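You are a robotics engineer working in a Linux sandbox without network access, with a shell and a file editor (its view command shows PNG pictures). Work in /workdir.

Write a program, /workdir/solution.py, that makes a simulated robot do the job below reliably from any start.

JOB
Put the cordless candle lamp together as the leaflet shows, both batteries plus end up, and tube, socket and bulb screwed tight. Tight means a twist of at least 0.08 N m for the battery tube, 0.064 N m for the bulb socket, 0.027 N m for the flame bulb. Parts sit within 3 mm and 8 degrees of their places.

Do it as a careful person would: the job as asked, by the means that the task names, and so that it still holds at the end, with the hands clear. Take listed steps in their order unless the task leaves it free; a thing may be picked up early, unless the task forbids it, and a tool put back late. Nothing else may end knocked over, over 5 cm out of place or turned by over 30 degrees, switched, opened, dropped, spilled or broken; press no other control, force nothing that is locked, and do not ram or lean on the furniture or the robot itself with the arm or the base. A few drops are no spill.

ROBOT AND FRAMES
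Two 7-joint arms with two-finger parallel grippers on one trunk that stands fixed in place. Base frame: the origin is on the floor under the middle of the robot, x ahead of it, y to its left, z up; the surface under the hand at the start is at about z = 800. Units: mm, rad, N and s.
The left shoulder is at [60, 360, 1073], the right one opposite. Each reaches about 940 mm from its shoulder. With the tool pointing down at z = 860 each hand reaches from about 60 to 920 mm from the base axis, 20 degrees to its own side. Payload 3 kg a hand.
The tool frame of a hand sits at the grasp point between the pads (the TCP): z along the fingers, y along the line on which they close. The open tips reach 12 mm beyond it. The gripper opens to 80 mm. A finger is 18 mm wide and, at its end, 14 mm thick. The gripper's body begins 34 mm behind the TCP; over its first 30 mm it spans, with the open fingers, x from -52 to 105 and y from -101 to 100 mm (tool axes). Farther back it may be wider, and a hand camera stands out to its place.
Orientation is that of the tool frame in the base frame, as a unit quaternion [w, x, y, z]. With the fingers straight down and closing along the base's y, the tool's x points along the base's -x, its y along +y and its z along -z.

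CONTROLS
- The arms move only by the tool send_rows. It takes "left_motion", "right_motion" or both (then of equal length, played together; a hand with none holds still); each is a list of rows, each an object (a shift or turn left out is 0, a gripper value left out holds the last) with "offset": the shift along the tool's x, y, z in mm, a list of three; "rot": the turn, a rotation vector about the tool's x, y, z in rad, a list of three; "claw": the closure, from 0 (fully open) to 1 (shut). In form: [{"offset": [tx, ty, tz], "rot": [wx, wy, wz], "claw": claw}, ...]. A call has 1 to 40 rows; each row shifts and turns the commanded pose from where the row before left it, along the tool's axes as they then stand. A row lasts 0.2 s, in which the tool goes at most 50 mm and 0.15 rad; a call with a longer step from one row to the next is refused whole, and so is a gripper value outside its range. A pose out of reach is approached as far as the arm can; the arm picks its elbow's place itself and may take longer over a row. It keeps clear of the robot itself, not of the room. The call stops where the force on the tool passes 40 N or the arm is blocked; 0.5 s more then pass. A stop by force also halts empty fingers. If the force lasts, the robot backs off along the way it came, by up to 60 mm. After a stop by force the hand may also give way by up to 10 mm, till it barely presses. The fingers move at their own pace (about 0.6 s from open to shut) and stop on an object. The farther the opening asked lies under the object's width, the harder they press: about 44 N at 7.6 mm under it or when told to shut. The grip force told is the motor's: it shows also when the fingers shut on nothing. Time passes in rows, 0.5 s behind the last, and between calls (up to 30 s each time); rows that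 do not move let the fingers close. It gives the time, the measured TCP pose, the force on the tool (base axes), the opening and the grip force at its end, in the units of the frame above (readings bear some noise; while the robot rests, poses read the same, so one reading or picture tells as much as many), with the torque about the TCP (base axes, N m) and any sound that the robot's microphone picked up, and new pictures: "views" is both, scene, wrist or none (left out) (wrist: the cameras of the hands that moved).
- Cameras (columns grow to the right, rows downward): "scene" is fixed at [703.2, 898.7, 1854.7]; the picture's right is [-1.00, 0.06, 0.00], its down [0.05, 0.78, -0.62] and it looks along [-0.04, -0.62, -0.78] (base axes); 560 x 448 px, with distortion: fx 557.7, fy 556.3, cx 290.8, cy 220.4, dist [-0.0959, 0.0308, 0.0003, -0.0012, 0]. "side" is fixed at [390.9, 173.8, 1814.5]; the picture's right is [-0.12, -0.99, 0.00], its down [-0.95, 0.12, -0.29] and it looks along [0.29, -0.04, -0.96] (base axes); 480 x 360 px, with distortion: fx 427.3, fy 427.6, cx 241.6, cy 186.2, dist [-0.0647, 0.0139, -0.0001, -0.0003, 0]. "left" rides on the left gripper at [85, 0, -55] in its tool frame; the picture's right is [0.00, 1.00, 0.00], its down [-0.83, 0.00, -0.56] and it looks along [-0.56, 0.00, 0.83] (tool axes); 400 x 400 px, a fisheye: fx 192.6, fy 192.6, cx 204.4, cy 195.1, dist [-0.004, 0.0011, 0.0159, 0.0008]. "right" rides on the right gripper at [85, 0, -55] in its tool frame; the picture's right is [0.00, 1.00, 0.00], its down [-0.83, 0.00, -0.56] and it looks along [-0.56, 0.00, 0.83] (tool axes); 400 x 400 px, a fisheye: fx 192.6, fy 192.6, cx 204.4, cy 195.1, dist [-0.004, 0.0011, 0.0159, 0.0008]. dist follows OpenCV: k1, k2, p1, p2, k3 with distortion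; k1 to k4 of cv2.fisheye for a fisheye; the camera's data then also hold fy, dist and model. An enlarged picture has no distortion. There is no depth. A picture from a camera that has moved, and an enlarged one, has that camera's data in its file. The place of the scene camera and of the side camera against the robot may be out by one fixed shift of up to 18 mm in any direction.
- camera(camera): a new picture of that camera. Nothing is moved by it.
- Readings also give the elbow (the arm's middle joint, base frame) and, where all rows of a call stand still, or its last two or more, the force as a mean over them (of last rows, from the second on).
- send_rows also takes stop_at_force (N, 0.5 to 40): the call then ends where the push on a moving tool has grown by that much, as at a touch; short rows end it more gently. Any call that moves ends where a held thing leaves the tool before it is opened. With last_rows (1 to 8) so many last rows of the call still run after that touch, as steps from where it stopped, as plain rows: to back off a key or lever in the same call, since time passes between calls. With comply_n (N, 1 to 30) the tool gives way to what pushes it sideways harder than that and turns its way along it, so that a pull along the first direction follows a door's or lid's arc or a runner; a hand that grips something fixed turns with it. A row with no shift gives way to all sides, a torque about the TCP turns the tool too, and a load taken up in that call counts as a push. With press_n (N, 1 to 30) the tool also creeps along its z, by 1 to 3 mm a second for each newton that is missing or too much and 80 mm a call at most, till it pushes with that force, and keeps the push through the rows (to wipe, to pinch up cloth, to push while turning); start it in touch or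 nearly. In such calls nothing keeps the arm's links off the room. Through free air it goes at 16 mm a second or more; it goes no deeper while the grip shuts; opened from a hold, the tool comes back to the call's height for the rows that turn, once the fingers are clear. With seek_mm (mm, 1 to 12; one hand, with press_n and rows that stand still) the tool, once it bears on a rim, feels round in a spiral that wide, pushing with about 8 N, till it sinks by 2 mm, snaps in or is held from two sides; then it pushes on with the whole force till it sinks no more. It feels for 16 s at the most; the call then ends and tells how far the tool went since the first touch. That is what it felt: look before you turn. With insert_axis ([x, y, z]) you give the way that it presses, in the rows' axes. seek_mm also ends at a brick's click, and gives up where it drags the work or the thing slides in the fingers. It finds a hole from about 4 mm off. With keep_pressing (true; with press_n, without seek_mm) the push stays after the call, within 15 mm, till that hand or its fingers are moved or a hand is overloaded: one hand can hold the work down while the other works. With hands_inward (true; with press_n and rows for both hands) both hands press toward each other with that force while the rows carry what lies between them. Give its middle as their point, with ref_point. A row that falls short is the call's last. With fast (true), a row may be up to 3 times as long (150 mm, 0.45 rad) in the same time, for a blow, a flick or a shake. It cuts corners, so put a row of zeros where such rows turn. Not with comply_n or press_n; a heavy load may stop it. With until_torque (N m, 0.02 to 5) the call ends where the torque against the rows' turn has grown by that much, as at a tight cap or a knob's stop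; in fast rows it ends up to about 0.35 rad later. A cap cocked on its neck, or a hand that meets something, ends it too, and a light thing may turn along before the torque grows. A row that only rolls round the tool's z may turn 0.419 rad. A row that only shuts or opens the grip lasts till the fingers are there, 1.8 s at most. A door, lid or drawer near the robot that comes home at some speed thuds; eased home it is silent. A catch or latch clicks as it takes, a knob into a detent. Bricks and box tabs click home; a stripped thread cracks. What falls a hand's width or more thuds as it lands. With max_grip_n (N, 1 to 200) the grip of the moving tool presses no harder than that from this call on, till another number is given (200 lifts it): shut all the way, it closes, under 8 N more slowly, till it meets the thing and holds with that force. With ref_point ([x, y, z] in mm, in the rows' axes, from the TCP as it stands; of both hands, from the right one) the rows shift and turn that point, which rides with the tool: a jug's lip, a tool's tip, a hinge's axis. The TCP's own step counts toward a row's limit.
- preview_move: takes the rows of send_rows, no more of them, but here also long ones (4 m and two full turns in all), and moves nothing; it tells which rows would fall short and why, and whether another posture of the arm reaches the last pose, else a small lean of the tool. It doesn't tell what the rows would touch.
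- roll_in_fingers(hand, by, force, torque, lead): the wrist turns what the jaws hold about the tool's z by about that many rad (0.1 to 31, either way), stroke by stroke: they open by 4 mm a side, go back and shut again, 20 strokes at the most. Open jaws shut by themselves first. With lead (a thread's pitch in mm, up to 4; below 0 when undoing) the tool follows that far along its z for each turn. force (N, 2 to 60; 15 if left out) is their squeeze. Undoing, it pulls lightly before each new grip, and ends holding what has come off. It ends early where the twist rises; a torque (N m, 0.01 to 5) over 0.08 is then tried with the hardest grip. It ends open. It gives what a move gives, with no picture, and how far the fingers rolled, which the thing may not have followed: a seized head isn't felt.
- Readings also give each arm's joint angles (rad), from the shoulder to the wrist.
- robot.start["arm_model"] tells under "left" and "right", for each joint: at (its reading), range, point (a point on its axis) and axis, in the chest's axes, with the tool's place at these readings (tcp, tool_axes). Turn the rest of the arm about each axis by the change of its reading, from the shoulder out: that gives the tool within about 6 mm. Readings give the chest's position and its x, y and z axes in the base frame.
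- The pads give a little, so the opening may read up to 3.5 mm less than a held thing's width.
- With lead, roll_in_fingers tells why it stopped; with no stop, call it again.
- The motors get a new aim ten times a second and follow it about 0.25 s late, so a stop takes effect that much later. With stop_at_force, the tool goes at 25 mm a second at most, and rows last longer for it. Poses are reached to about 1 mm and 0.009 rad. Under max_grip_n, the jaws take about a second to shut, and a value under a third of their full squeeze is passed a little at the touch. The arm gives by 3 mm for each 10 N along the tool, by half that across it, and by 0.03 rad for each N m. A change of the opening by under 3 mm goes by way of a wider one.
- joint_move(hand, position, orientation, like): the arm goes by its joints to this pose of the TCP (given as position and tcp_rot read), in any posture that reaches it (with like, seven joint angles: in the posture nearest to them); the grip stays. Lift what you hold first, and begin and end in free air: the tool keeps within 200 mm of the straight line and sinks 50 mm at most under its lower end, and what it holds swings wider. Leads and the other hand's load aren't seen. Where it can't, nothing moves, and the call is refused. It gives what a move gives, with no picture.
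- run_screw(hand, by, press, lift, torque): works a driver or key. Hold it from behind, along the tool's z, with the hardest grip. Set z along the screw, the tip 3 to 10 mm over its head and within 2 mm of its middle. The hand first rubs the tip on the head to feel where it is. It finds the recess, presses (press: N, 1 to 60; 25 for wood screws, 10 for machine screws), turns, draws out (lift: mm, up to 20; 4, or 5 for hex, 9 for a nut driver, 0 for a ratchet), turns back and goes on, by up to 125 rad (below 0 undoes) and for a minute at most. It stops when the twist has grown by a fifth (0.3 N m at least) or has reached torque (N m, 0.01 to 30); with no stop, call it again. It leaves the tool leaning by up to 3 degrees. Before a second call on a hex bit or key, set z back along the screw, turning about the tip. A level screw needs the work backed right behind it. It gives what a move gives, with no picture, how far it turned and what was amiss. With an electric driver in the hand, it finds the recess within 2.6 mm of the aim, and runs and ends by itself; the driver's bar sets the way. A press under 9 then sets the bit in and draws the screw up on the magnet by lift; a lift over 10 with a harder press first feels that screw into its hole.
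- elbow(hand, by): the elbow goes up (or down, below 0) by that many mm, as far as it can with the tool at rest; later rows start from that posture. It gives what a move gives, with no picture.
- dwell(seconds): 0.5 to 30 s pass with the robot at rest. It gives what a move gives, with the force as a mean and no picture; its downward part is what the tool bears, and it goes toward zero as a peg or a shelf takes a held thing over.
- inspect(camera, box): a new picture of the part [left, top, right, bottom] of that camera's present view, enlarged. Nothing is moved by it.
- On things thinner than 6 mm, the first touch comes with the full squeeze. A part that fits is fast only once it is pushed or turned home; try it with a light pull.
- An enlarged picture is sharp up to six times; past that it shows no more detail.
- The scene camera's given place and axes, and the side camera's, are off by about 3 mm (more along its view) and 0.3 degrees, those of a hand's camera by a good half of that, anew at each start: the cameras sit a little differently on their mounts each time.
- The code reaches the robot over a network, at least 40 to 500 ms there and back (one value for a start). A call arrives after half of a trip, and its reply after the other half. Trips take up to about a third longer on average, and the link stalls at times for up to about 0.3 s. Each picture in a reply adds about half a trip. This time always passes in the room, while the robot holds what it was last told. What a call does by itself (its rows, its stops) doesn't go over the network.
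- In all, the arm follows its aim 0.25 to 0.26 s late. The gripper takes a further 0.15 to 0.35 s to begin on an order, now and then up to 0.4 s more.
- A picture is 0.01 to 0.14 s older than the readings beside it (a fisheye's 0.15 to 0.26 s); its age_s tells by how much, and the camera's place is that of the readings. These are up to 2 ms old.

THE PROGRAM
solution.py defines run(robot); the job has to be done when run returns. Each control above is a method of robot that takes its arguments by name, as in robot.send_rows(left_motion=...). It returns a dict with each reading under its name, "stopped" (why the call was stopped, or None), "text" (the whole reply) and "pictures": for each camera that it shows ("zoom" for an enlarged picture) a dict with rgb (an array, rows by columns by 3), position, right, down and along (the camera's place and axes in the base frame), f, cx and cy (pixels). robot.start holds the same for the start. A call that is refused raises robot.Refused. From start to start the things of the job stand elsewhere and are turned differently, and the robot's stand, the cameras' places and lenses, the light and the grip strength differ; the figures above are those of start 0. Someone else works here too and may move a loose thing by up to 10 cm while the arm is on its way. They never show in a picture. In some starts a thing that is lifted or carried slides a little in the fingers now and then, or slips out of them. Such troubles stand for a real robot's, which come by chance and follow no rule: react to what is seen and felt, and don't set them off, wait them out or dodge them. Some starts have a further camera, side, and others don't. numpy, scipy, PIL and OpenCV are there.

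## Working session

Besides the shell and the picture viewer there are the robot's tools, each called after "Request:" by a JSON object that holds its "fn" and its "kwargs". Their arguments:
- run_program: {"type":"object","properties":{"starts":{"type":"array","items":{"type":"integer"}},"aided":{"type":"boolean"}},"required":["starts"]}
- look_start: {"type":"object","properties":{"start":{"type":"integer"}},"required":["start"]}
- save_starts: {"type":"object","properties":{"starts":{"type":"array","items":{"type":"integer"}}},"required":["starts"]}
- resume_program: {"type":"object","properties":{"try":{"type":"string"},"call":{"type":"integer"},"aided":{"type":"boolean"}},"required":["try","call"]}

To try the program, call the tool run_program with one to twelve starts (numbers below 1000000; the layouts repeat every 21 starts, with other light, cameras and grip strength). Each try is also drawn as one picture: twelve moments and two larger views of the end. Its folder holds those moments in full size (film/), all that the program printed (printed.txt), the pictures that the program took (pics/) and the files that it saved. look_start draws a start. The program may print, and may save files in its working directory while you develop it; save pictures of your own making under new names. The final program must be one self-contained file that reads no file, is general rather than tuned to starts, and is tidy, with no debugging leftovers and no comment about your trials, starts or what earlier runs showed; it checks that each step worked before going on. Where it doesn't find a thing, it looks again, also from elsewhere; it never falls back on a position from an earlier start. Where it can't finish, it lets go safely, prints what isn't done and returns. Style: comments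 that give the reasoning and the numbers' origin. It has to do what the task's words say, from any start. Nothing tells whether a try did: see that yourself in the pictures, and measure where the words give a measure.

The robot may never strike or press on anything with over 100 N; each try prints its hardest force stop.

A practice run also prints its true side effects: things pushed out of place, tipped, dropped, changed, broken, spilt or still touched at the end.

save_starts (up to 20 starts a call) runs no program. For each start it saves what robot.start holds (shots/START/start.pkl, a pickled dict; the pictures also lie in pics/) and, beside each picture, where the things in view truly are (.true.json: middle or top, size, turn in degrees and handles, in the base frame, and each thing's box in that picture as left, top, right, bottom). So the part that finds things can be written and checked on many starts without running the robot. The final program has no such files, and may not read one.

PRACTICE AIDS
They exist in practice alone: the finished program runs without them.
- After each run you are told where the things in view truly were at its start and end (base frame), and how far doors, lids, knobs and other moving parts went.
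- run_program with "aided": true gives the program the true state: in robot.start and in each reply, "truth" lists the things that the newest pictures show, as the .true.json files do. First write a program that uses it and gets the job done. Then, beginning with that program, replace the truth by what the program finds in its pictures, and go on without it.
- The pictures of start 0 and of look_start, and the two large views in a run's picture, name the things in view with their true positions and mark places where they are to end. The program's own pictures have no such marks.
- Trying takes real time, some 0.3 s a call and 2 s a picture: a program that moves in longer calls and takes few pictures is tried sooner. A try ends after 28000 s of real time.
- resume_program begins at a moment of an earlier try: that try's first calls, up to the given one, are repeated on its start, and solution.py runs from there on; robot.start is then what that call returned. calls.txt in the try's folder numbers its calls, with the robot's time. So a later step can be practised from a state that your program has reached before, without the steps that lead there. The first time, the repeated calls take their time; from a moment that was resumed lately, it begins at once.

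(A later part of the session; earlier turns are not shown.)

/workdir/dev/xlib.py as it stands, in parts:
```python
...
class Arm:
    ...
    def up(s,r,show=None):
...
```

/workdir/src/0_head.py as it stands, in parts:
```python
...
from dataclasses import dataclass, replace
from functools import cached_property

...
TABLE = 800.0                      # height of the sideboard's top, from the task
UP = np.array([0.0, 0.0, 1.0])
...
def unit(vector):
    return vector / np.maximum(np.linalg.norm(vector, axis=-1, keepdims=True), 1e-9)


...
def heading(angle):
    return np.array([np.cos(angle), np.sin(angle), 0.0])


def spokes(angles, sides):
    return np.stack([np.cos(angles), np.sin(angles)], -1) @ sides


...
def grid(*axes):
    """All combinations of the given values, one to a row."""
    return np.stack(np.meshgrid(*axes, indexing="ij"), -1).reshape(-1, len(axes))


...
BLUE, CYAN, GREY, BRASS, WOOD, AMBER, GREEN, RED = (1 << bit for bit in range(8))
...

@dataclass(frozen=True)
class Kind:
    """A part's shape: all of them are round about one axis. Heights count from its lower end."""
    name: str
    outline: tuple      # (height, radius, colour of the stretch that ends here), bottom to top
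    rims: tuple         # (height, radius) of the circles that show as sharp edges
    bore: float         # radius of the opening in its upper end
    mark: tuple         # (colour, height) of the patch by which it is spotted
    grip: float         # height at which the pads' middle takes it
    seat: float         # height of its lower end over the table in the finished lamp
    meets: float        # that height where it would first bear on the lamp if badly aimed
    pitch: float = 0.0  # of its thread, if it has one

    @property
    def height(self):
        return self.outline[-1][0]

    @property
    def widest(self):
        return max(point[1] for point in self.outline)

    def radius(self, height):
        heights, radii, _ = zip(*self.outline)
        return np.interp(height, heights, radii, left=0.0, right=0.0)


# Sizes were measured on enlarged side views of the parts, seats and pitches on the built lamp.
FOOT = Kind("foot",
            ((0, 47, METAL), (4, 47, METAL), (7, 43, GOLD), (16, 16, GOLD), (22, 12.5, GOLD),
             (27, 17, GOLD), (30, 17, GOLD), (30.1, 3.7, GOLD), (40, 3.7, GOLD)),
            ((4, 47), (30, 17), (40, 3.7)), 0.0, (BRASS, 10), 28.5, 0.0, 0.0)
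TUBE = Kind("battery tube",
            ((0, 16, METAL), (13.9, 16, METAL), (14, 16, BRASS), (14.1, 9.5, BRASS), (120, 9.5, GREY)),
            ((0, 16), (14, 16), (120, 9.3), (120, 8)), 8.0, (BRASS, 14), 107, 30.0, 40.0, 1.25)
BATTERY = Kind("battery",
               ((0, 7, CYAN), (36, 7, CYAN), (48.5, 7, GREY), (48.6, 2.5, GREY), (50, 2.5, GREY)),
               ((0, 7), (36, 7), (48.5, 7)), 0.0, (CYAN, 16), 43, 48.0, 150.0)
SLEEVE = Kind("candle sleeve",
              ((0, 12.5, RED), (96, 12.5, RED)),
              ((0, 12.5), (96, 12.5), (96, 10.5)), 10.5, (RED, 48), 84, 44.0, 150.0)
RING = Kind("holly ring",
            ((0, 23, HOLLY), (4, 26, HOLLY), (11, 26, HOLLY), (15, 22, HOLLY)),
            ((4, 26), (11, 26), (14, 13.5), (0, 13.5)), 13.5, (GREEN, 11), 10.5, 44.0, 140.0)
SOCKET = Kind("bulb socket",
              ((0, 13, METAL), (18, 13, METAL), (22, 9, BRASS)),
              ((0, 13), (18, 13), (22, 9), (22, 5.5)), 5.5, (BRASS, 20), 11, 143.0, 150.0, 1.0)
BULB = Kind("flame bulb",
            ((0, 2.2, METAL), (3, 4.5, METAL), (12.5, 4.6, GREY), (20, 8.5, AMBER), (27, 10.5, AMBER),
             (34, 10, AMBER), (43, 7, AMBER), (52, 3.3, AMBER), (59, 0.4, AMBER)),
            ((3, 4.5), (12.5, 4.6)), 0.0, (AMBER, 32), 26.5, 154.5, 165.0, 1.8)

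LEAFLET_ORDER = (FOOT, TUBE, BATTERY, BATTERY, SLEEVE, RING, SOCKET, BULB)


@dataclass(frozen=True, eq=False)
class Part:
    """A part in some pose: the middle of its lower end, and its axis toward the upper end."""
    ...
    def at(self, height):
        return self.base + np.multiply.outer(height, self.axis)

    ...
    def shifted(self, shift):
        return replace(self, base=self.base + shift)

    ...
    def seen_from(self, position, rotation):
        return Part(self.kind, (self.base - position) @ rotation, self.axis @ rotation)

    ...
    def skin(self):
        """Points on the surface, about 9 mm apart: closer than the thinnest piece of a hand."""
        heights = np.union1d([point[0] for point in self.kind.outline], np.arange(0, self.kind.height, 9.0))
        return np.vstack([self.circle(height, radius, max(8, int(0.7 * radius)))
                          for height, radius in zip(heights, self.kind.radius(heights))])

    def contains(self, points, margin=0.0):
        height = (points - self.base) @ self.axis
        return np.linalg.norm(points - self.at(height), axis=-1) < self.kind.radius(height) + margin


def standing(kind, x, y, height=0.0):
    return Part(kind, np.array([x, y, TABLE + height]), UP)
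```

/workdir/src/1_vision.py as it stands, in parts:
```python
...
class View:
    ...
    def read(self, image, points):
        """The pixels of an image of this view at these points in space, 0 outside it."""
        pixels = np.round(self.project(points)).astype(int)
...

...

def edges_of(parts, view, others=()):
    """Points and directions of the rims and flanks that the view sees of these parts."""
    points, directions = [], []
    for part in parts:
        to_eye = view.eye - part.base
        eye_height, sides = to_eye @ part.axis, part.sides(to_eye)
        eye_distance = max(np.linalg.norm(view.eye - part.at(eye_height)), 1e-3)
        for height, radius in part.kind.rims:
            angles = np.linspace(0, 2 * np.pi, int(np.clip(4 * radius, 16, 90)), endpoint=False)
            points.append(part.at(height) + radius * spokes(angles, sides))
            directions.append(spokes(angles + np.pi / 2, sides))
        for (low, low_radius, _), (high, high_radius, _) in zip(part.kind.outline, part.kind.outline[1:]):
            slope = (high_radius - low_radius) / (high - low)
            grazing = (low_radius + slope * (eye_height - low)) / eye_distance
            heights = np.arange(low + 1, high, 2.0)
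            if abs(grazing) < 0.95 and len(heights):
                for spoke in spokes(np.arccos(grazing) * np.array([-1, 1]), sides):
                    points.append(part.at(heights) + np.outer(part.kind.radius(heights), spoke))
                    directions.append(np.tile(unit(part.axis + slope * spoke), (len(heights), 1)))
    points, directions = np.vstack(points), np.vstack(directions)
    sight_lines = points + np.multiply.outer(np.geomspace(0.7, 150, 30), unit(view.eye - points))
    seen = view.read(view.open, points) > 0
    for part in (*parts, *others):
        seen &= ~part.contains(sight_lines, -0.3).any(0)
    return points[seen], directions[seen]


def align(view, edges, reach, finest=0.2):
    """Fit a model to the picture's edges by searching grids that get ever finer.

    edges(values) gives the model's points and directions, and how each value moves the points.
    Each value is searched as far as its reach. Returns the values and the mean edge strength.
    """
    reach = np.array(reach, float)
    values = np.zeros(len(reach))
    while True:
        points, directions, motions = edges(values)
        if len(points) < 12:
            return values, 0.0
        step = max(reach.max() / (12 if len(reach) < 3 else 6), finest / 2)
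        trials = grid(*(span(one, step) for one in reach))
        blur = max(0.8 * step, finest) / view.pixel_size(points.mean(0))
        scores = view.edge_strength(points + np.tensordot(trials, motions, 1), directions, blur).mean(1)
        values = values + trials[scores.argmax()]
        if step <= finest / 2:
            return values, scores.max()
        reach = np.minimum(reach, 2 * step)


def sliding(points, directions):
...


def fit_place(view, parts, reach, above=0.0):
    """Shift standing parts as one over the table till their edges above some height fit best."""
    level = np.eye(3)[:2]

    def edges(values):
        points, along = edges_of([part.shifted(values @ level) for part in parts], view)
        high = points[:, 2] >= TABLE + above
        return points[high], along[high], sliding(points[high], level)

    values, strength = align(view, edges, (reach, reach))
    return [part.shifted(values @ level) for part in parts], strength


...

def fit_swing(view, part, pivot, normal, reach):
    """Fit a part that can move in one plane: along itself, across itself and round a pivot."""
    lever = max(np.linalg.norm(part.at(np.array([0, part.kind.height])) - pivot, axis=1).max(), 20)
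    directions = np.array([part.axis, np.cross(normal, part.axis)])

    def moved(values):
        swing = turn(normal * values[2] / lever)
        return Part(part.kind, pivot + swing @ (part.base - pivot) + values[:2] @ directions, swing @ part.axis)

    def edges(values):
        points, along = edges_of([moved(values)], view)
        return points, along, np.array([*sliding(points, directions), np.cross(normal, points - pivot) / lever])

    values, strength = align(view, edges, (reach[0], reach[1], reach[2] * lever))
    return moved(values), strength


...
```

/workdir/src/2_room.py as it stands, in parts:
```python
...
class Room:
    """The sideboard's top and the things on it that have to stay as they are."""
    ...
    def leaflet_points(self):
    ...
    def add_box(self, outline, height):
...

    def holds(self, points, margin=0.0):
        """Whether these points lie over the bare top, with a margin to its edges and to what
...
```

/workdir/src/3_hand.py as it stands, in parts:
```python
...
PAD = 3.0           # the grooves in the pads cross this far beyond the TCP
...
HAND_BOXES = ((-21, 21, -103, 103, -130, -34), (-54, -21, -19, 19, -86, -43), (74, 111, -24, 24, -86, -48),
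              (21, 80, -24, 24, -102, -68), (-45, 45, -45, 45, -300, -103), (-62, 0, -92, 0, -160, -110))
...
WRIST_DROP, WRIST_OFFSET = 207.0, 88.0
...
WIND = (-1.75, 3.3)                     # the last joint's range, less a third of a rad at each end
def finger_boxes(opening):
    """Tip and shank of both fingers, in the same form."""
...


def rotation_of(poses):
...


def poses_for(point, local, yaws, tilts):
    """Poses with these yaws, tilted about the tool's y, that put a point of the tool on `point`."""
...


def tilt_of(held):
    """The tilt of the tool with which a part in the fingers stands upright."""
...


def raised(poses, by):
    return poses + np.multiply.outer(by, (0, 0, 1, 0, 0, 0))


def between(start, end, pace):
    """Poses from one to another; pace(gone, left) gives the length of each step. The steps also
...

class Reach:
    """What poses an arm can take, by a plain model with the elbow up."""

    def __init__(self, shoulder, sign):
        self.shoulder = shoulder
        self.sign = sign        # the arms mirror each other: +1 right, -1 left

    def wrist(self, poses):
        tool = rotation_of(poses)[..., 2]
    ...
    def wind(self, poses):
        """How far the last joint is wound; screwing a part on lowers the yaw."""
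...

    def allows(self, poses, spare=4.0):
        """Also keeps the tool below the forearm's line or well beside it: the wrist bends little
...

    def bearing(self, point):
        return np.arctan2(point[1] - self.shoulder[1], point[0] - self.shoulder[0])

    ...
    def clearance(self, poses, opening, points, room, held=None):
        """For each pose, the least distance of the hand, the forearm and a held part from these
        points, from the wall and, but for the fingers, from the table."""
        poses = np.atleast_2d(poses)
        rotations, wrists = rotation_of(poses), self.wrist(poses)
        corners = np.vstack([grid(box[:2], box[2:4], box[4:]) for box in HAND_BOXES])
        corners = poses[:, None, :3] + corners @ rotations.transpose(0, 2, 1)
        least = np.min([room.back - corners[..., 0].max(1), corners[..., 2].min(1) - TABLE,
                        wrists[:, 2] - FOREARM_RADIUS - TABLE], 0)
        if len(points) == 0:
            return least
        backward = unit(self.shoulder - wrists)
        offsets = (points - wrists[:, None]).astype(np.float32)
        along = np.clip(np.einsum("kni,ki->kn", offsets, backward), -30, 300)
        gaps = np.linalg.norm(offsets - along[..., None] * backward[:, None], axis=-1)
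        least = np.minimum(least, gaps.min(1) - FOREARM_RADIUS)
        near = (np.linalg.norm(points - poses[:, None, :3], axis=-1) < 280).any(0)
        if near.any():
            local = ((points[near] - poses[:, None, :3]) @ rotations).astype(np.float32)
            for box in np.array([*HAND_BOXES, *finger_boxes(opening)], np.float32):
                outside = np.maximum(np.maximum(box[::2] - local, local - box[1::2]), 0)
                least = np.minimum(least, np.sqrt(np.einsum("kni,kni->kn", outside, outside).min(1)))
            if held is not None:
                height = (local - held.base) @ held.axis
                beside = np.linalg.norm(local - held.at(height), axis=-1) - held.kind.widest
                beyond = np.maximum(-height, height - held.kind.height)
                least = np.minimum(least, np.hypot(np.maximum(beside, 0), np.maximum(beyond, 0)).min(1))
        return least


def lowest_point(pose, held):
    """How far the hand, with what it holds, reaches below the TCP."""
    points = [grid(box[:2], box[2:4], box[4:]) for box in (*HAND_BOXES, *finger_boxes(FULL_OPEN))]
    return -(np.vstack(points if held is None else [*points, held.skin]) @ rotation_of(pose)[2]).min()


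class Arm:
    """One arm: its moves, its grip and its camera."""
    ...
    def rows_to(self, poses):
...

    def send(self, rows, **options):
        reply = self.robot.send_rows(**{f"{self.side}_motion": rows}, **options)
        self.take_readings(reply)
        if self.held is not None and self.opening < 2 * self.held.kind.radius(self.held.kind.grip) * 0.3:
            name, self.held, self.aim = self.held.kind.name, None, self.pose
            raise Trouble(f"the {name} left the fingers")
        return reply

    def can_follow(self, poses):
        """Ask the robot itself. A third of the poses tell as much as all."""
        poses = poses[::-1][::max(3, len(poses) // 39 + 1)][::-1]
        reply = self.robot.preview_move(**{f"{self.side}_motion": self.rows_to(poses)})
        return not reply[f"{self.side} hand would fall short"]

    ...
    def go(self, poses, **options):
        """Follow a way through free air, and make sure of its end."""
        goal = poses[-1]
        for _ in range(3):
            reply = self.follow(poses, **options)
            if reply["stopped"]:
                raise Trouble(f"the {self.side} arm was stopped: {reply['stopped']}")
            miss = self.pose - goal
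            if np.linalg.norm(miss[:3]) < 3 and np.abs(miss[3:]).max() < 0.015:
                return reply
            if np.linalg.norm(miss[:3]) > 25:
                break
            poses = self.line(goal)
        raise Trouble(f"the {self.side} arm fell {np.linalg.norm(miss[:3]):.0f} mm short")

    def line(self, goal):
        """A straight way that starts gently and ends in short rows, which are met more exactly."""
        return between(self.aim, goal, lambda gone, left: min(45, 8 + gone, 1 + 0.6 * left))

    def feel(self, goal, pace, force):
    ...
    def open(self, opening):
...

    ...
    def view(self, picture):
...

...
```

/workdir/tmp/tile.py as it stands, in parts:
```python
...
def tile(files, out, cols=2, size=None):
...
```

```bash
cd /workdir && python - <<'EOF'
import pickle
s=pickle.load(open('shots/3/start.pkl','rb'))
print([k for k in s]); print(s['text'][:1500])
p=s['pictures']['right']; print({k:(v if k!='rgb' else v.shape) for k,v in p.items()})
D=pickle.load(open('runs/015_start33/data.pkl','rb'))
for d in D[:3]: print(d['tag'],{k:(v if k!='rgb' else v.shape) for k,v in d['pic'].items()})
for i in range(20):
    s=pickle.load(open(f'shots/{i}/start.pkl','rb')); print(i,s['left_position'],s['right_position'],s['left_tcp_rot'],s['right_tcp_rot'],s['chest position'])
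EOF
grep -rh "fall short" runs/*/printed.txt | cut -c1-400 | head -8; grep -rh "torque\|twist" runs/012_start5/printed.txt | cut -c1-330 | head -20
```

```text
['stopped', 'text', 'clock', 'left_position', 'left_tcp_rot', 'left_force', 'left_ft_torque', 'left_grip_width', 'left_gripper_force', 'left_joint angles', 'left_elbow', 'right_position', 'right_tcp_rot', 'right_force', 'right_ft_torque', 'right_grip_width', 'right_gripper_force', 'right_joint angles', 'right_elbow', 'chest position', 'chest axes', 'pictures', 'arm_model']
clock: 0.0
left_position: [571.6, 196.5, 1087.1]
left_tcp_rot: [0.0, 0.001, 1.0, 0.0]
left_force: [-0.4, 0.0, -0.4]
left_ft_torque: [-0.02, -0.02, 0.01]
left_grip_width: 80.0
left_gripper_force: 0.0
left_joint angles: [0.213, -0.044, 0.094, 2.079, 0.005, 1.107, 0.305]
left_elbow: [123.4, 337.3, 1394.6]
right_position: [498.9, -332.9, 1115.8]
right_tcp_rot: [0.0, 0.0, 1.0, 0.0]
right_force: [-0.4, 0.9, -0.3]
right_ft_torque: [0.02, -0.01, 0.0]
right_grip_width: 79.8
right_gripper_force: 0.0
right_joint angles: [-0.005, -0.36, 0.061, 2.334, 0.023, 1.168, 0.044]
right_elbow: [26.7, -353.2, 1396.8]
chest position: [0.0, 0.0, 1072.9]
chest axes: [[1.0, -0.0004, 0.0], [0.0004, 1.0, 0.0], [0.0, 0.0, 1.0]]
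{'position': array([ 413.7, -334. , 1171.3]), 'right': array([-5.e-04,  1.e+00,  2.e-04]), 'down': array([8.271e-01, 2.000e-04, 5.621e-01]), 'along': array([ 5.621e-01,  4.000e-04, -8.271e-01]), 'f': 192.6, 'cx': 204.4, 'cy': 195.1, 'fy': 192.6, 'dist': array([-0.004 ,  0.0011,  0.0159,  0.0008]), 'model': 'fisheye', 'age_s': 0.207, 'rgb': (400, 400, 3)}
wide {'position': array([ 643.6, -328.5, 1180.4]), 'right': array([0.0039, 1.    , 0.0037]), 'down': array([ 0.7927, -0.0054,  0.6096]), 'along': array([ 6.096e-01,  6.000e-04, -7.927e-01]), 'f': 192.6, 'cx': 204.4, 'cy': 195.1, 'fy': 192.6, 'dist': array([-0.004 ,  0.0011,  0.0159,  0.0008]), 'model': 'fisheye', 'age_s': 0.256, 'rgb': (400, 400, 3)}
sur {'position': array([ 643.6, -328.7, 1180.5]), 'right': array([0.0041, 1.    , 0.0038]), 'down': array([ 0.7926, -0.0055,  0.6098]), 'along': array([ 6.098e-01,  6.000e-04, -7.926e-01]), 'f': 265.2, 'cx': 345.9, 'cy': 347.3, 'age_s': 0.245, 'rgb': (400, 400, 3)}
sur {'position': array([ 643.6, -328.7, 1180.5]), 'right': array([0.0041, 1.    , 0.0038]), 'down': array([ 0.7925, -0.0055,  0.6098]), 'along': array([ 6.098e-01,  6.000e-04, -7.925e-01]), 'f': 263.6, 'cx': 51.3, 'cy': 347.3, 'age_s': 0.24, 'rgb': (400, 400, 3)}
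0 [550.0, 303.5, 1060.5] [568.3, -107.4, 1100.8] [0.0, 0.0, 1.0, 0.0] [0.0, 0.0, 1.0, 0.0] [-0.0, 0.0, 1073.0]
1 [521.3, 168.1, 1045.2] [570.1, -275.5, 1113.4] [0.0, 0.0, 1.0, 0.0] [0.0, 0.0, 1.0, 0.0] [0.0, 0.1, 1072.9]
2 [463.3, 311.1, 1146.6] [650.0, -208.6, 1129.6] [0.0, 0.0, 1.0, 0.0] [0.0, 0.0, 1.0, 0.0] [0.1, -0.0, 1073.1]
3 [571.6, 196.5, 1087.1] [498.9, -332.9, 1115.8] [0.0, 0.001, 1.0, 0.0] [0.0, 0.0, 1.0, 0.0] [0.0, 0.0, 1072.9]
4 [488.8, 229.3, 1112.9] [586.2, -309.1, 1048.9] [0.0, 0.0, 1.0, 0.0] [0.0, 0.0, 1.0, 0.0] [-0.1, 0.2, 1072.8]
5 [569.0, 200.2, 1046.4] [472.8, -302.0, 1096.4] [0.0, 0.001, 1.0, 0.0] [0.0, 0.0, 1.0, 0.0] [-0.1, -0.2, 1073.0]
6 [583.3, 342.9, 1081.9] [483.0, -239.6, 1075.2] [0.0, 0.001, 1.0, 0.0] [0.0, 0.0, 1.0, 0.0] [-0.0, 0.1, 1073.0]
7 [493.7, 207.9, 1065.2] [492.9, -256.3, 1129.3] [0.0, 0.001, 1.0, 0.0] [0.0, 0.0, 1.0, 0.0] [0.2, -0.2, 1073.0]
8 [557.5, 216.0, 1096.8] [468.3, -215.7, 1142.5] [0.0, 0.0, 1.0, 0.0] [0.0, 0.0, 1.0, 0.0] [0.1, 0.0, 1073.1]
9 [507.5, 92.4, 1130.0] [493.1, -332.0, 1128.8] [0.0, 0.0, 1.0, 0.0] [0.0, 0.0, 1.0, 0.0] [-0.0, -0.1, 1073.0]
10 [472.4, 302.8, 1061.7] [600.6, -233.4, 1041.0] [0.0, 0.0, 1.0, 0.0] [0.0, 0.0, 1.0, 0.0] [0.1, -0.1, 1073.0]
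11 [647.6, 221.8, 1081.0] [521.8, -307.7, 1114.7] [0.0, 0.0, 1.0, 0.0] [0.0, 0.0, 1.0, 0.0] [0.1, 0.0, 1073.1]
12 [639.7, 154.7, 1050.9] [586.0, -334.4, 1148.1] [0.0, 0.0, 1.0, 0.0] [0.0, 0.0, 1.0, 0.0] [0.2, -0.1, 1072.9]
13 [531.2, 235.9, 1097.5] [640.9, -225.1, 1135.6] [0.0, 0.0, 1.0, 0.0] [0.0, 0.0, 1.0, 0.0] [-0.1, 0.0, 1073.0]
14 [579.1, 314.2, 1125.4] [562.5, -278.2, 1093.7] [0.0, 0.0, 1.0, 0.0] [0.0, 0.0, 1.0, 0.0] [0.0, 0.0, 1073.0]
15 [614.3, 183.7, 1057.7] [593.6, -262.0, 1041.3] [0.0, 0.0, 1.0, 0.0] [0.0, 0.0, 1.0, 0.0] [-0.1, -0.1, 1073.1]
16 [441.3, 354.7, 1088.1] [607.5, -82.9, 1145.7] [0.0, 0.0, 1.0, 0.0] [0.0, 0.0, 1.0, 0.0] [0.2, 0.0, 1072.9]
17 [505.8, 201.7, 1132.3] [601.7, -330.5, 1073.0] [0.0, 0.0, 1.0, 0.0] [0.0, 0.0, 1.0, 0.0] [-0.1, 0.0, 1073.0]
18 [631.4, 129.4, 1124.0] [448.6, -284.0, 1092.5] [0.0, 0.0, 1.0, 0.0] [0.0, 0.0, 1.0, 0.0] [-0.0, -0.1, 1072.9]
19 [515.4, 202.9, 1051.3] [590.1, -305.1, 1143.5] [-0.001, 0.001, 1.0, 0.0] [0.0, 0.001, 1.0, 0.0] [-0.0, -0.0, 1073.1]
{'stopped': None, 'text': 'right hand would fall short: row 1, 2 (row 1: the arm is stretched; short by 154.0 mm and 0.0 rad; another posture of the arm reaches the last pose)', 'right hand would fall short': 'row 1, 2 (row 1: the arm is stretched; short by 154.0 mm and 0.0 rad; another posture of the arm reaches the last pose)', 'pictures': {}}
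```

```bash
cd /workdir && python - <<'EOF'
import re
h=open('src/0_head.py').read()
a=h.index('    grip: float         # height at which'); b=h.index('    @property\n    def height')
h=h[:a]+'''    grip: float         # height at which the pads' middle takes it

'''+h[b:]
h=h.replace('''    def radius(self, height):
        heights''','''    @property
    def width(self):
        return 2 * self.radius(self.grip)

    def radius(self, height):
        heights''')
h=h.replace("# Sizes were measured on enlarged side views of the parts, seats and pitches on the built lamp.","# The sizes were measured on enlarged side views of the parts.")
h=h.replace("(BRASS, 10), 28.5, 0.0, 0.0)","(BRASS, 10), 28.5)").replace("107, 30.0, 40.0, 1.25)","107)").replace("43, 48.0, 150.0)","43)").replace("84, 44.0, 150.0)","84)").replace("10.5, 44.0, 140.0)","10.5)").replace("11, 143.0, 150.0, 1.0)","11)").replace("26.5, 154.5, 165.0, 1.8)","26.5)")
h=h.replace('''
LEAFLET_ORDER = (FOOT, TUBE, BATTERY, BATTERY, SLEEVE, RING, SOCKET, BULB)
''','''

@dataclass(frozen=True)
class Step:
    """A step of the leaflet. Heights are those of the part's lower end over the table."""
    kind: Kind
    seat: float             # in the finished lamp
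    meets: float = 0.0      # level with the top of what is built so far
    enters: float = 0.0     # below this it has found its way on or in
    tight: float = 0.0      # the twist that the task asks for, if it has a thread


# The heights follow from the parts' sizes and from how deep they go into each other.
STEPS = (Step(FOOT, 0), Step(TUBE, 30, 40, 37, 0.08), Step(BATTERY, 48, 150, 143), Step(BATTERY, 98, 150, 143),
         Step(SLEEVE, 44, 150, 143), Step(RING, 44, 150, 134), Step(SOCKET, 143, 150, 148, 0.064),
         Step(BULB, 154.5, 165, 162.5, 0.027))


@cache
def built(count):
    """The lamp after so many steps, as one shape: at each height, that of the widest part."""
    steps = STEPS[:count]
    levels = sorted({step.seat + point[0] for step in steps for point in step.kind.outline})
    outline = []
    for low, high in zip(levels, levels[1:]):
        middle = (low + high) / 2
        outer = max(steps, key=lambda step: step.kind.radius(middle - step.seat))
        colour = next(point[2] for point in outer.kind.outline if outer.seat + point[0] > middle)
        ledge = colour | (outline[-1][2] if outline else 0)
        outline += [(height, outer.kind.radius(height - outer.seat), tint)
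                    for height, tint in ((low + 0.01, ledge), (high - 0.01, colour))]
    rims = [(step.seat + height, radius) for step in steps for height, radius in step.kind.rims]
    return replace(FOOT, name="lamp", outline=tuple(outline), rims=tuple(rims), bore=outer.kind.bore) if count > 1 else FOOT
''')
h=h.replace("from functools import cached_property","from functools import cache, cached_property")
open('src/0_head.py','w').write(h)

v=open('src/1_vision.py').read()
a=v.index('def edges_of('); b=v.index('def align(')
v=v[:a]+'''def edges_of(part, view, others=()):
    """Points and directions of the rims and flanks that the view sees of a part."""
    points, directions = [], []
    to_eye = view.eye - part.base
    eye_height, sides = to_eye @ part.axis, part.sides(to_eye)
    eye_distance = max(np.linalg.norm(view.eye - part.at(eye_height)), 1e-3)
    for height, radius in part.kind.rims:
        angles = np.linspace(0, 2 * np.pi, int(np.clip(4 * radius, 16, 90)), endpoint=False)
        points.append(part.at(height) + radius * spokes(angles, sides))
        directions.append(spokes(angles + np.pi / 2, sides))
    for (low, low_radius, _), (high, high_radius, _) in zip(part.kind.outline, part.kind.outline[1:]):
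        slope = (high_radius - low_radius) / (high - low)
        grazing = (low_radius + slope * (eye_height - low)) / eye_distance
        heights = np.arange(low + 1, high, 2.0)
        if abs(grazing) < 0.95 and len(heights):
            for spoke in spokes(np.arccos(grazing) * np.array([-1, 1]), sides):
                points.append(part.at(heights) + np.outer(part.kind.radius(heights), spoke))
                directions.append(np.tile(unit(part.axis + slope * spoke), (len(heights), 1)))
    points, directions = np.vstack(points), np.vstack(directions)
    sight_lines = points + np.multiply.outer(np.geomspace(0.7, 150, 30), unit(view.eye - points))
    seen = view.read(view.open, points) > 0
    for body in (part, *others):
        seen &= ~body.contains(sight_lines, -0.3).any(0)
    return points[seen], directions[seen]


'''+v[b:]
a=v.index('def fit_place('); b=v.index('def fit_swing(')
v=v[:a]+'''def fit_place(view, part, reach, others=(), above=0.0):
    """Shift a part over the table till its edges above some height fit best."""
    level = np.eye(3)[:2]

    def edges(values):
        points, along = edges_of(part.shifted(values @ level), view, others)
        high = points[:, 2] >= TABLE + above
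        return points[high], along[high], sliding(points[high], level)

    values, strength = align(view, edges, (reach, reach))
    return part.shifted(values @ level), strength


def fit_slide(view, part, reach, others=()):
    """Shift a part along its own axis till its edges fit best."""
    def edges(values):
        points, along = edges_of(part.shifted(values[0] * part.axis), view, others)
        return points, along, sliding(points, [part.axis])

    values, strength = align(view, edges, (reach,))
    return part.shifted(values[0] * part.axis), strength


'''+v[b:]
v=v.replace("edges_of([moved(values)], view)","edges_of(moved(values), view)")
open('src/1_vision.py','w').write(v)

r=open('src/2_room.py').read()
open('src/2_room.py','w').write(r)

k=open('src/3_hand.py').read()
k=k.replace("self.opening < 2 * self.held.kind.radius(self.held.kind.grip) * 0.3","self.opening < 0.3 * self.held.kind.width")
k=k.replace('''        return not reply[f"{self.side} hand would fall short"]''','''        return "row" not in str(reply.get(f"{self.side} hand would fall short"))''')
k=k.replace('''    def bearing(self, point):''','''    def pulled_in(self, poses, spare=5.0):
        """The same poses, but drawn toward the shoulder where they are out of reach."""
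        for _ in range(3):
            inward = unit((self.shoulder - poses[..., :3]) * (1, 1, 0))
            poses = shifted(poses, inward * np.maximum(spare - self.spare(poses), 0)[..., None])
        return poses

    def bearing(self, point):''')
k=k.replace('''def raised(poses, by):
    return poses + np.multiply.outer(by, (0, 0, 1, 0, 0, 0))
''','''def shifted(poses, shifts):
    return poses + shifts @ np.eye(3, 6)


def raised(poses, by):
    return shifted(poses, np.multiply.outer(by, UP))
''')
k=k.replace('''    def line(self, goal):
        """A straight way that starts gently and ends in short rows, which are met more exactly."""
        return between(self.aim, goal, lambda gone, left: min(45, 8 + gone, 1 + 0.6 * left))
''','''    def move(self, goal, **options):
        return self.go(line(self.aim, goal), **options)

    def trim(self, goal):
        """Work off the last millimetre that the arm misses a pose by, across the vertical."""
        for _ in range(3):
            miss = (self.pose - goal)[:3] * (1, 1, 0)
            if np.linalg.norm(miss) < 0.35:
                break
            aim = shifted(self.aim, -miss)
            self.send(self.rows_to([aim]) + [{}])
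            self.aim = aim

    def roll(self, yaw, pace=0.41, **options):
        """Turn about the tool's z alone, which rows may do by 0.419 rad."""
        count = int(np.ceil(abs(self.aim[5] - yaw) / pace))
        reply = self.send([{"rot": [0, 0, (self.aim[5] - yaw) / count]}] * count + [{}], **options)
        self.aim = self.pose
        return reply
''')
k=k.replace("            poses = self.line(goal)\n","            poses = line(self.aim, goal)\n")
k=k.replace('''class Reach:''','''def line(start, end):
    """A straight way that starts gently and ends in short rows, which are met more exactly."""
    return between(start, end, lambda gone, left: min(45, 8 + gone, 1 + 0.6 * left))


class Reach:''')
open('src/3_hand.py','w').write(k)
EOF
cat > src/4_plan.py <<'EOF'

# ---------------------------------------------------------------------------------------------
# Choosing grips and places
# ---------------------------------------------------------------------------------------------
# Costs are counted in degrees of the tool's lean. A part gripped from straight above lies in the
# pads' grooves, where its place is known best; a lean brings parts beyond that into reach.

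TILTS = np.radians([0, -10, 10, -20, 20, -30, 30, -40, 40, -50, 50, -60])
PLAY = 20.0             # the fingers open this much wider than the part
GAP = 15.0              # kept over a part or the lamp while looking at it
SECOND_GRIP = 25.0      # cost of letting go of a part on the lamp and gripping it anew to screw it
DETOUR = 120.0          # cost of setting a part down elsewhere first
FOOT_MOVE = 30.0


@dataclass(frozen=True)
class Choice:
    cost: float = np.inf
    arm: Arm = None
    pose: np.ndarray = None

    def dearer(self, cost):
        return replace(self, cost=self.cost + cost)


def cheapest(choices):
    return min(choices, key=lambda choice: choice.cost, default=Choice())


def grip_poses(part, yaws, tilt):
    """The pads' middle goes to the part's grip height, or as near as the fingers' corners allow:
    they keep 1.5 mm over the table, or over the dome of the foot."""
    poses = poses_for(part.at(part.kind.grip), PAD * UP, yaws, tilt)
    floor = TABLE + (17.5 if part.kind is FOOT else 0.0) + 1.5
    poses[..., 2] = np.maximum(poses[..., 2], floor + 12 * np.cos(tilt) + 10 * np.abs(np.sin(tilt)))
    return poses


def hover_over(part, poses):
    """The same poses with the finger tips a gap over the part's top."""
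    return raised(poses, part.skin[:, 2].max() + GAP + 12 - poses[..., 2])


def mount_poses(lamp, held, height, yaws):
    return poses_for(lamp.at(height), held.base, yaws, tilt_of(held))


def lookout_poses(lamp, held, step, yaws):
    """Over the lamp but a little beyond it, so that the held part does not hide its top."""
    return shifted(mount_poses(lamp, held, step.meets + GAP, yaws), (held.kind.widest + 12) * heading(yaws))


def in_groove(held):
    return held.axis[2] < -0.9999


@dataclass
class Scene:
    """What is known to stand where, and what the arms can do about it."""
    arms: list
    room: Room
    lamp: Part
    loose: list

    @property
    def parts(self):
        return [self.lamp, *self.loose]

    def exchange(self, old, new):
        """Note a part's new place; None takes it off the table."""
        if old is self.lamp:
            self.lamp = new
        self.loose = [new if part is old else part for part in self.loose if new or part is not old]

    def points(self, *but):
        return np.vstack([self.room.points, *(part.skin for part in self.parts if part not in but)])

    def easiest(self, arm, poses, before, opening, but=None):
        """Of these poses, each to be reached from one before it, that with the most room."""
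        usable = arm.reach.allows(poses) & arm.reach.allows(before)
        if not usable.any():
            return Choice()
        poses, before = poses[usable], before[usable]
        points = self.points(but)
        room = np.minimum(*(arm.reach.clearance(one, opening, points, self.room) for one in (poses, before)))
        spare = np.minimum(arm.reach.spare(poses), arm.reach.spare(before))
        costs = (0.25 * np.maximum(20 - room, 0) ** 2 + np.maximum(20 - spare, 0)
                 + np.abs(arm.reach.wind(poses) - np.mean(WIND)) + np.where(room < 2, np.inf, 0))
        return Choice(costs.min(), arm, poses[costs.argmin()])

    def gripping(self, part, then):
        """The best grip on a part, counting then(arm, held), the choice that would follow it."""
        best = Choice()
        for tilt in TILTS:
            # With a positive tilt the camera is under the hand and sees the table too flatly.
            lean = np.degrees(abs(tilt)) * (1.5 if tilt > 0 else 1.0)
            for arm in self.arms if lean < best.cost else ():
                poses = grip_poses(part, arm.reach.yaws(part.base), tilt)
                grip = self.easiest(arm, poses, hover_over(part, poses), self.opening_for(part), part).dearer(lean)
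                if grip.cost < best.cost:
                    held = part.seen_from(grip.pose[:3], rotation_of(grip.pose))
                    best = cheapest([best, grip.dearer(then(arm, held).cost)])
        return best

    @staticmethod
    def opening_for(part):
        return part.kind.width + PLAY

    def mounting(self, arm, held, step):
        """The pose with which a held part is let go of or screwed, lowest on the lamp."""
        yaws = arm.reach.yaws(self.lamp.base)
        poses = mount_poses(self.lamp, held, self.lowest(arm, held, step), yaws)
        choice = self.easiest(arm, poses, lookout_poses(self.lamp, held, step, yaws), self.opening_for(held), self.lamp)
        return choice.dearer(SECOND_GRIP * (step.tight > 0 and not (in_groove(held) and self.serves(arm))))

    def lowest(self, arm, held, step):
        """How far down a part can be taken before the hand comes within 2 mm of the lamp."""
        heights = np.arange(step.meets, step.seat - 1, -1.0)
        poses = raised(mount_poses(self.lamp, held, 0.0, 0.0), heights)
        blocked = hand_gaps(poses, held.kind.width, self.lamp.skin) < 2
        return heights[max(blocked.argmax() - 1, 0)] if blocked.any() else step.seat

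    def serves(self, arm):
        """Whether the hand can turn all the way round over the lamp, from the tube's grip up."""
        poses = poses_for(self.lamp.at(135.0), np.zeros(3), arm.reach.yaws(self.lamp.base, 0.4), 0.0)
        return (arm.reach.allows(raised(poses, 55.0), spare=8).all()
                and arm.reach.clearance(poses, 50, self.room.points, self.room).min() > 10)

    def setting_down(self, arm, held, place, but=None):
        poses = poses_for(place, held.base, arm.reach.yaws(place), tilt_of(held))
        return self.easiest(arm, poses, hover_over(Part(held.kind, place, UP), poses), self.opening_for(held), but)

    def free_places(self, kind, but=None):
        """Places on the bare table for a part, those first that are farthest from all else."""
        room = self.room
        places = grid(np.arange(room.front, room.back, 15), np.arange(room.right, room.left, 15), [TABLE])
        places = places[room.holds(places, kind.widest + 12)]
        gaps = [np.linalg.norm((places[:, None] - part.skin)[..., :2], axis=-1).min(1)
                for part in self.parts if part is not but]
        gaps = np.min([*gaps, 1.5 * (places[:, 0] - room.front)], 0) - kind.widest
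        return places[np.argsort(-gaps)][:np.sum(gaps > 15)]

    def aside(self, arm, held, but=None):
        """Where to stand a held part so that an arm that serves the lamp gets it from above."""
        places = self.free_places(held.kind, but)
        over = np.pad(places + 120 * UP, ((0, 0), (0, 3)))
        handy = np.any([other.reach.spare(over) > 25 for other in self.arms if self.serves(other)], 0)
        near = arm.reach.spare(over) > 15 - WRIST_DROP * abs(np.sin(tilt_of(held)))
        return cheapest(self.setting_down(arm, held, place, but).dearer(rank)
                        for rank, place in enumerate(places[handy & near][:12]))

    def fetching(self, step):
        """The part for a step that is easiest to bring to the lamp, and the grip on it."""
        options = [(self.gripping(part, lambda arm, held: self.mounting(arm, held, step)), part)
                   for part in self.loose if part.kind is step.kind]
        return min(options, key=lambda option: option[0].cost, default=(Choice(), None))

    def cost_of_job(self, limit):
        """The cost of all steps with the foot where it is, counted only up to a limit."""
        if not any(self.serves(arm) for arm in self.arms):
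            return np.inf
        scene, total = replace(self), 0.0
        for count, step in enumerate(STEPS[1:], 1):
            scene.lamp = replace(self.lamp, kind=built(count))
            grip, part = scene.fetching(step)
            scene.exchange(part, None)
            total += min(grip.cost, DETOUR)
            if total > limit:
                break
        return total

    def best_site(self):
        """A better place for the foot to be built on, or None if it may stay."""
        best, site = self.cost_of_job(np.inf), None
        tried = []
        for place in self.free_places(FOOT, self.lamp):
            scene = replace(self, lamp=Part(FOOT, place, UP))
            if len(tried) < 16 and all(np.linalg.norm(place - other) > 40 for other in tried):
                if any(scene.serves(arm) for arm in self.arms):
                    tried.append(place)
                    cost = FOOT_MOVE + self.gripping(self.lamp, lambda arm, held: self.setting_down(arm, held, place, self.lamp)).cost
                    if cost < best and (cost := cost + scene.cost_of_job(best - cost)) < best:
                        best, site = cost, place
        return site
EOF
python - <<'EOF'
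h=open('/workdir/src/0_head.py').read()
h=h.replace("    return np.array([np.cos(angle), np.sin(angle), 0.0])","    return np.stack([np.cos(angle), np.sin(angle), 0.0 * angle], -1)")
open('/workdir/src/0_head.py','w').write(h)
k=open('/workdir/src/3_hand.py').read()
a=k.index("        near = (np.linalg.norm(points - poses[:, None, :3]"); b=k.index("def lowest_point")
k=k[:a]+'''        return np.minimum(least, hand_gaps(poses, opening, points, held))


def hand_gaps(poses, opening, points, held=None):
    """For each pose, the least distance of these points from the hand and what it holds."""
    offsets = points - poses[:, None, :3]
    near = (np.linalg.norm(offsets, axis=-1) < 280).any(0)
    local = (offsets[:, near] @ rotation_of(poses)).astype(np.float32)
    gaps = []
    for box in np.array([*HAND_BOXES, *finger_boxes(opening)], np.float32):
        outside = np.maximum(np.maximum(box[::2] - local, local - box[1::2]), 0)
        gaps.append(np.sqrt(np.einsum("kni,kni->kn", outside, outside)))
    if held is not None:
        height = (local - held.base) @ held.axis
        beside = np.linalg.norm(local - held.at(height), axis=-1) - held.kind.widest
        gaps.append(np.hypot(np.maximum(beside, 0), np.maximum(np.maximum(-height, height - held.kind.height), 0)))
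    return np.min(gaps, axis=(0, 2), initial=100.0)


'''+k[b:]
open('/workdir/src/3_hand.py','w').write(k)
EOF
cat > tmp/fake.py <<'EOF'
import glob,pickle,time,sys
exec(''.join(open(f).read() for f in sorted(glob.glob('/workdir/src/[0-4]*.py'))))
np.set_printoptions(precision=1,suppress=True,linewidth=200)
L=pickle.load(open('/workdir/tmp/layouts.pkl','rb'))
KINDS={'weighted lamp foot':FOOT,**{k.name:k for k in (TUBE,BATTERY,SLEEVE,RING,SOCKET,BULB)}}
class FR: start=pickle.load(open('/workdir/shots/3/start.pkl','rb'))
def fake_scene(s):
    T=L[s]; room=Room.__new__(Room)
    bl=[t for t in T if 'block' in t['name']][0]; lf=[t for t in T if t['name']=='leaflet'][0]
    room.front=bl['centre'][0]-148; room.back=room.front+415; room.right=bl['centre'][1]-148; room.left=880
    away=heading(np.radians(lf['yaw']+90)); room.leaflet=(np.array([*lf['centre'][:2],TABLE])-96.5*away,away)
    room.points=room.leaflet_points(); room.boxes=[]
    room.add_box((bl['centre'][:2],(200,60),bl['yaw']),20)
    parts=[]
    for t in T:
        if t['name'] in KINDS and all(np.linalg.norm(p.base[:2]-t['centre'][:2])>5 for p in parts): parts.append(standing(KINDS[t['name']],*t['centre'][:2]))
    return Scene([Arm(FR,'right'),Arm(FR,'left')],room,[p for p in parts if p.kind is FOOT][0],[p for p in parts if p.kind is not FOOT])
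def tell(c):
    if c.arm is None: return 'NONE'
    return f"{c.arm.side[0]}{np.degrees(np.hypot(*c.pose[3:5])):.0f}:{c.cost:.0f}"
EOF
cat > tmp/t_plan.py <<'EOF'
exec(open('/workdir/tmp/fake.py').read())
for s in (map(int,sys.argv[1:]) if len(sys.argv)>1 else range(21,41)):
    sc=fake_scene(s); t0=time.time(); site=sc.best_site(); out=f'{s%21} foot {sc.lamp.base[:2]} '
    if site is not None:
        out+=f"-> {site[:2]} {tell(sc.gripping(sc.lamp,lambda a,h: sc.setting_down(a,h,site,sc.lamp)))}"; sc.lamp=Part(FOOT,site,UP)
    out+=f' {time.time()-t0:.0f}s serves {[int(sc.serves(a)) for a in sc.arms]} |'
    for n,st in enumerate(STEPS[1:],1):
        sc.lamp=replace(sc.lamp,kind=built(n)); g,p=sc.fetching(st); out+=f' {st.kind.name.split()[-1][:4]} {tell(g)}'
        if g.cost>DETOUR: out+='/'+tell(sc.gripping(p,lambda a,h: sc.aside(a,h,p)))
        sc.exchange(p,None)
    print(out,flush=True)
EOF
timeout 570 python tmp/t_plan.py
```

```text
0 foot [712.   8.]  5s serves [1, 1] | tube r30:58 batt r0:0 batt r0:1 slee l0:0 ring l0:1 sock r0:0 bulb r0:0
1 foot [ 852. -233.] -> [ 772. -338.] r10:16 6s serves [1, 0] | tube r10:36 batt r0:1 batt r10:16 slee r50:157/r50:157 ring r40:53 sock r0:1 bulb r0:5
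2 foot [726.  51.]  3s serves [1, 1] | tube l0:0 batt r0:4 batt r0:4 slee r0:2 ring l0:0 sock l0:0 bulb l0:0
3 foot [ 861. -317.] -> [ 837. -388.] r10:12 5s serves [1, 0] | tube r0:1 batt r0:1 batt r50:98 slee r0:2 ring r0:1 sock r0:15 bulb r0:2
4 foot [607.  -9.]  6s serves [1, 1] | tube r0:17 batt l0:0 batt r0:9 slee r0:0 ring r0:1 sock l0:1 bulb r0:17
5 foot [694. -80.]  4s serves [1, 1] | tube r0:0 batt r0:0 batt r0:0 slee r0:0 ring r0:0 sock l0:2 bulb r0:0
6 foot [735. -35.] -> [667. 577.] l0:0 32s serves [0, 1] | tube l30:58 batt l0:0 batt l10:15 slee NONE/r20:45 ring l0:0 sock l0:0 bulb l50:93
7 foot [810. -84.] -> [752. 527.] l30:35 43s serves [0, 1] | tube NONE/r10:19 batt l0:0 batt l40:95 slee NONE/r30:38 ring l0:0 sock l0:1 bulb l40:75
8 foot [666. 190.]  20s serves [0, 1] | tube r10:38 batt r10:13 batt r10:13 slee r10:12 ring l0:0 sock l0:6 bulb r30:58
9 foot [ 833. -352.]  4s serves [0, 0] | tube r0:27 batt r0:2 batt r0:2 slee r0:2 ring r0:2 sock r0:27 bulb r0:28
10 foot [713.  31.]  2s serves [1, 1] | tube l0:0 batt l0:0 batt r0:14 slee r0:1 ring l0:0 sock l0:0 bulb r0:1
11 foot [696. -88.]  4s serves [1, 1] | tube r50:131/r50:109 batt r0:0 batt r0:4 slee r0:0 ring r0:0 sock r0:0 bulb r0:0
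12 foot [ 835. -158.]  4s serves [0, 0] | tube r20:65 batt r20:30 batt r20:32 slee r20:30 ring r20:73 sock r20:57 bulb r20:51
13 foot [645. 251.]  17s serves [0, 1] | tube r20:57 batt l0:0 batt l0:1 slee r20:23 ring l0:0 sock l20:73 bulb l0:6
14 foot [632. -51.]  31s serves [1, 1] | tube r0:0 batt l0:0 batt NONE/NONE slee r10:25 ring l0:1 sock l0:6 bulb r0:1
15 foot [625. -90.]  3s serves [1, 1] | tube r0:0 batt r0:9 batt r0:15 slee r0:0 ring r0:0 sock r0:1 bulb r0:0
16 foot [608. 233.]  18s serves [0, 1] | tube l0:0 batt l0:0 batt r20:31 slee r10:12 ring l0:0 sock l0:1 bulb l0:0
17 foot [747. -35.] -> [742. 622.] l0:6 28s serves [0, 1] | tube l0:0 batt NONE/r30:79 batt NONE/r0:3 slee l0:0 ring l0:0 sock l0:1 bulb NONE/r0:3
18 foot [ 617. -105.]  22s serves [1, 1] | tube r0:0 batt r0:0 batt r0:0 slee l0:1 ring r20:83 sock l0:1 bulb l0:38
19 foot [ 835. -227.]  3s serves [0, 0] | tube r0:30 batt r0:20 batt r30:50 slee r10:11 ring r20:36 sock r0:33 bulb r0:37
```

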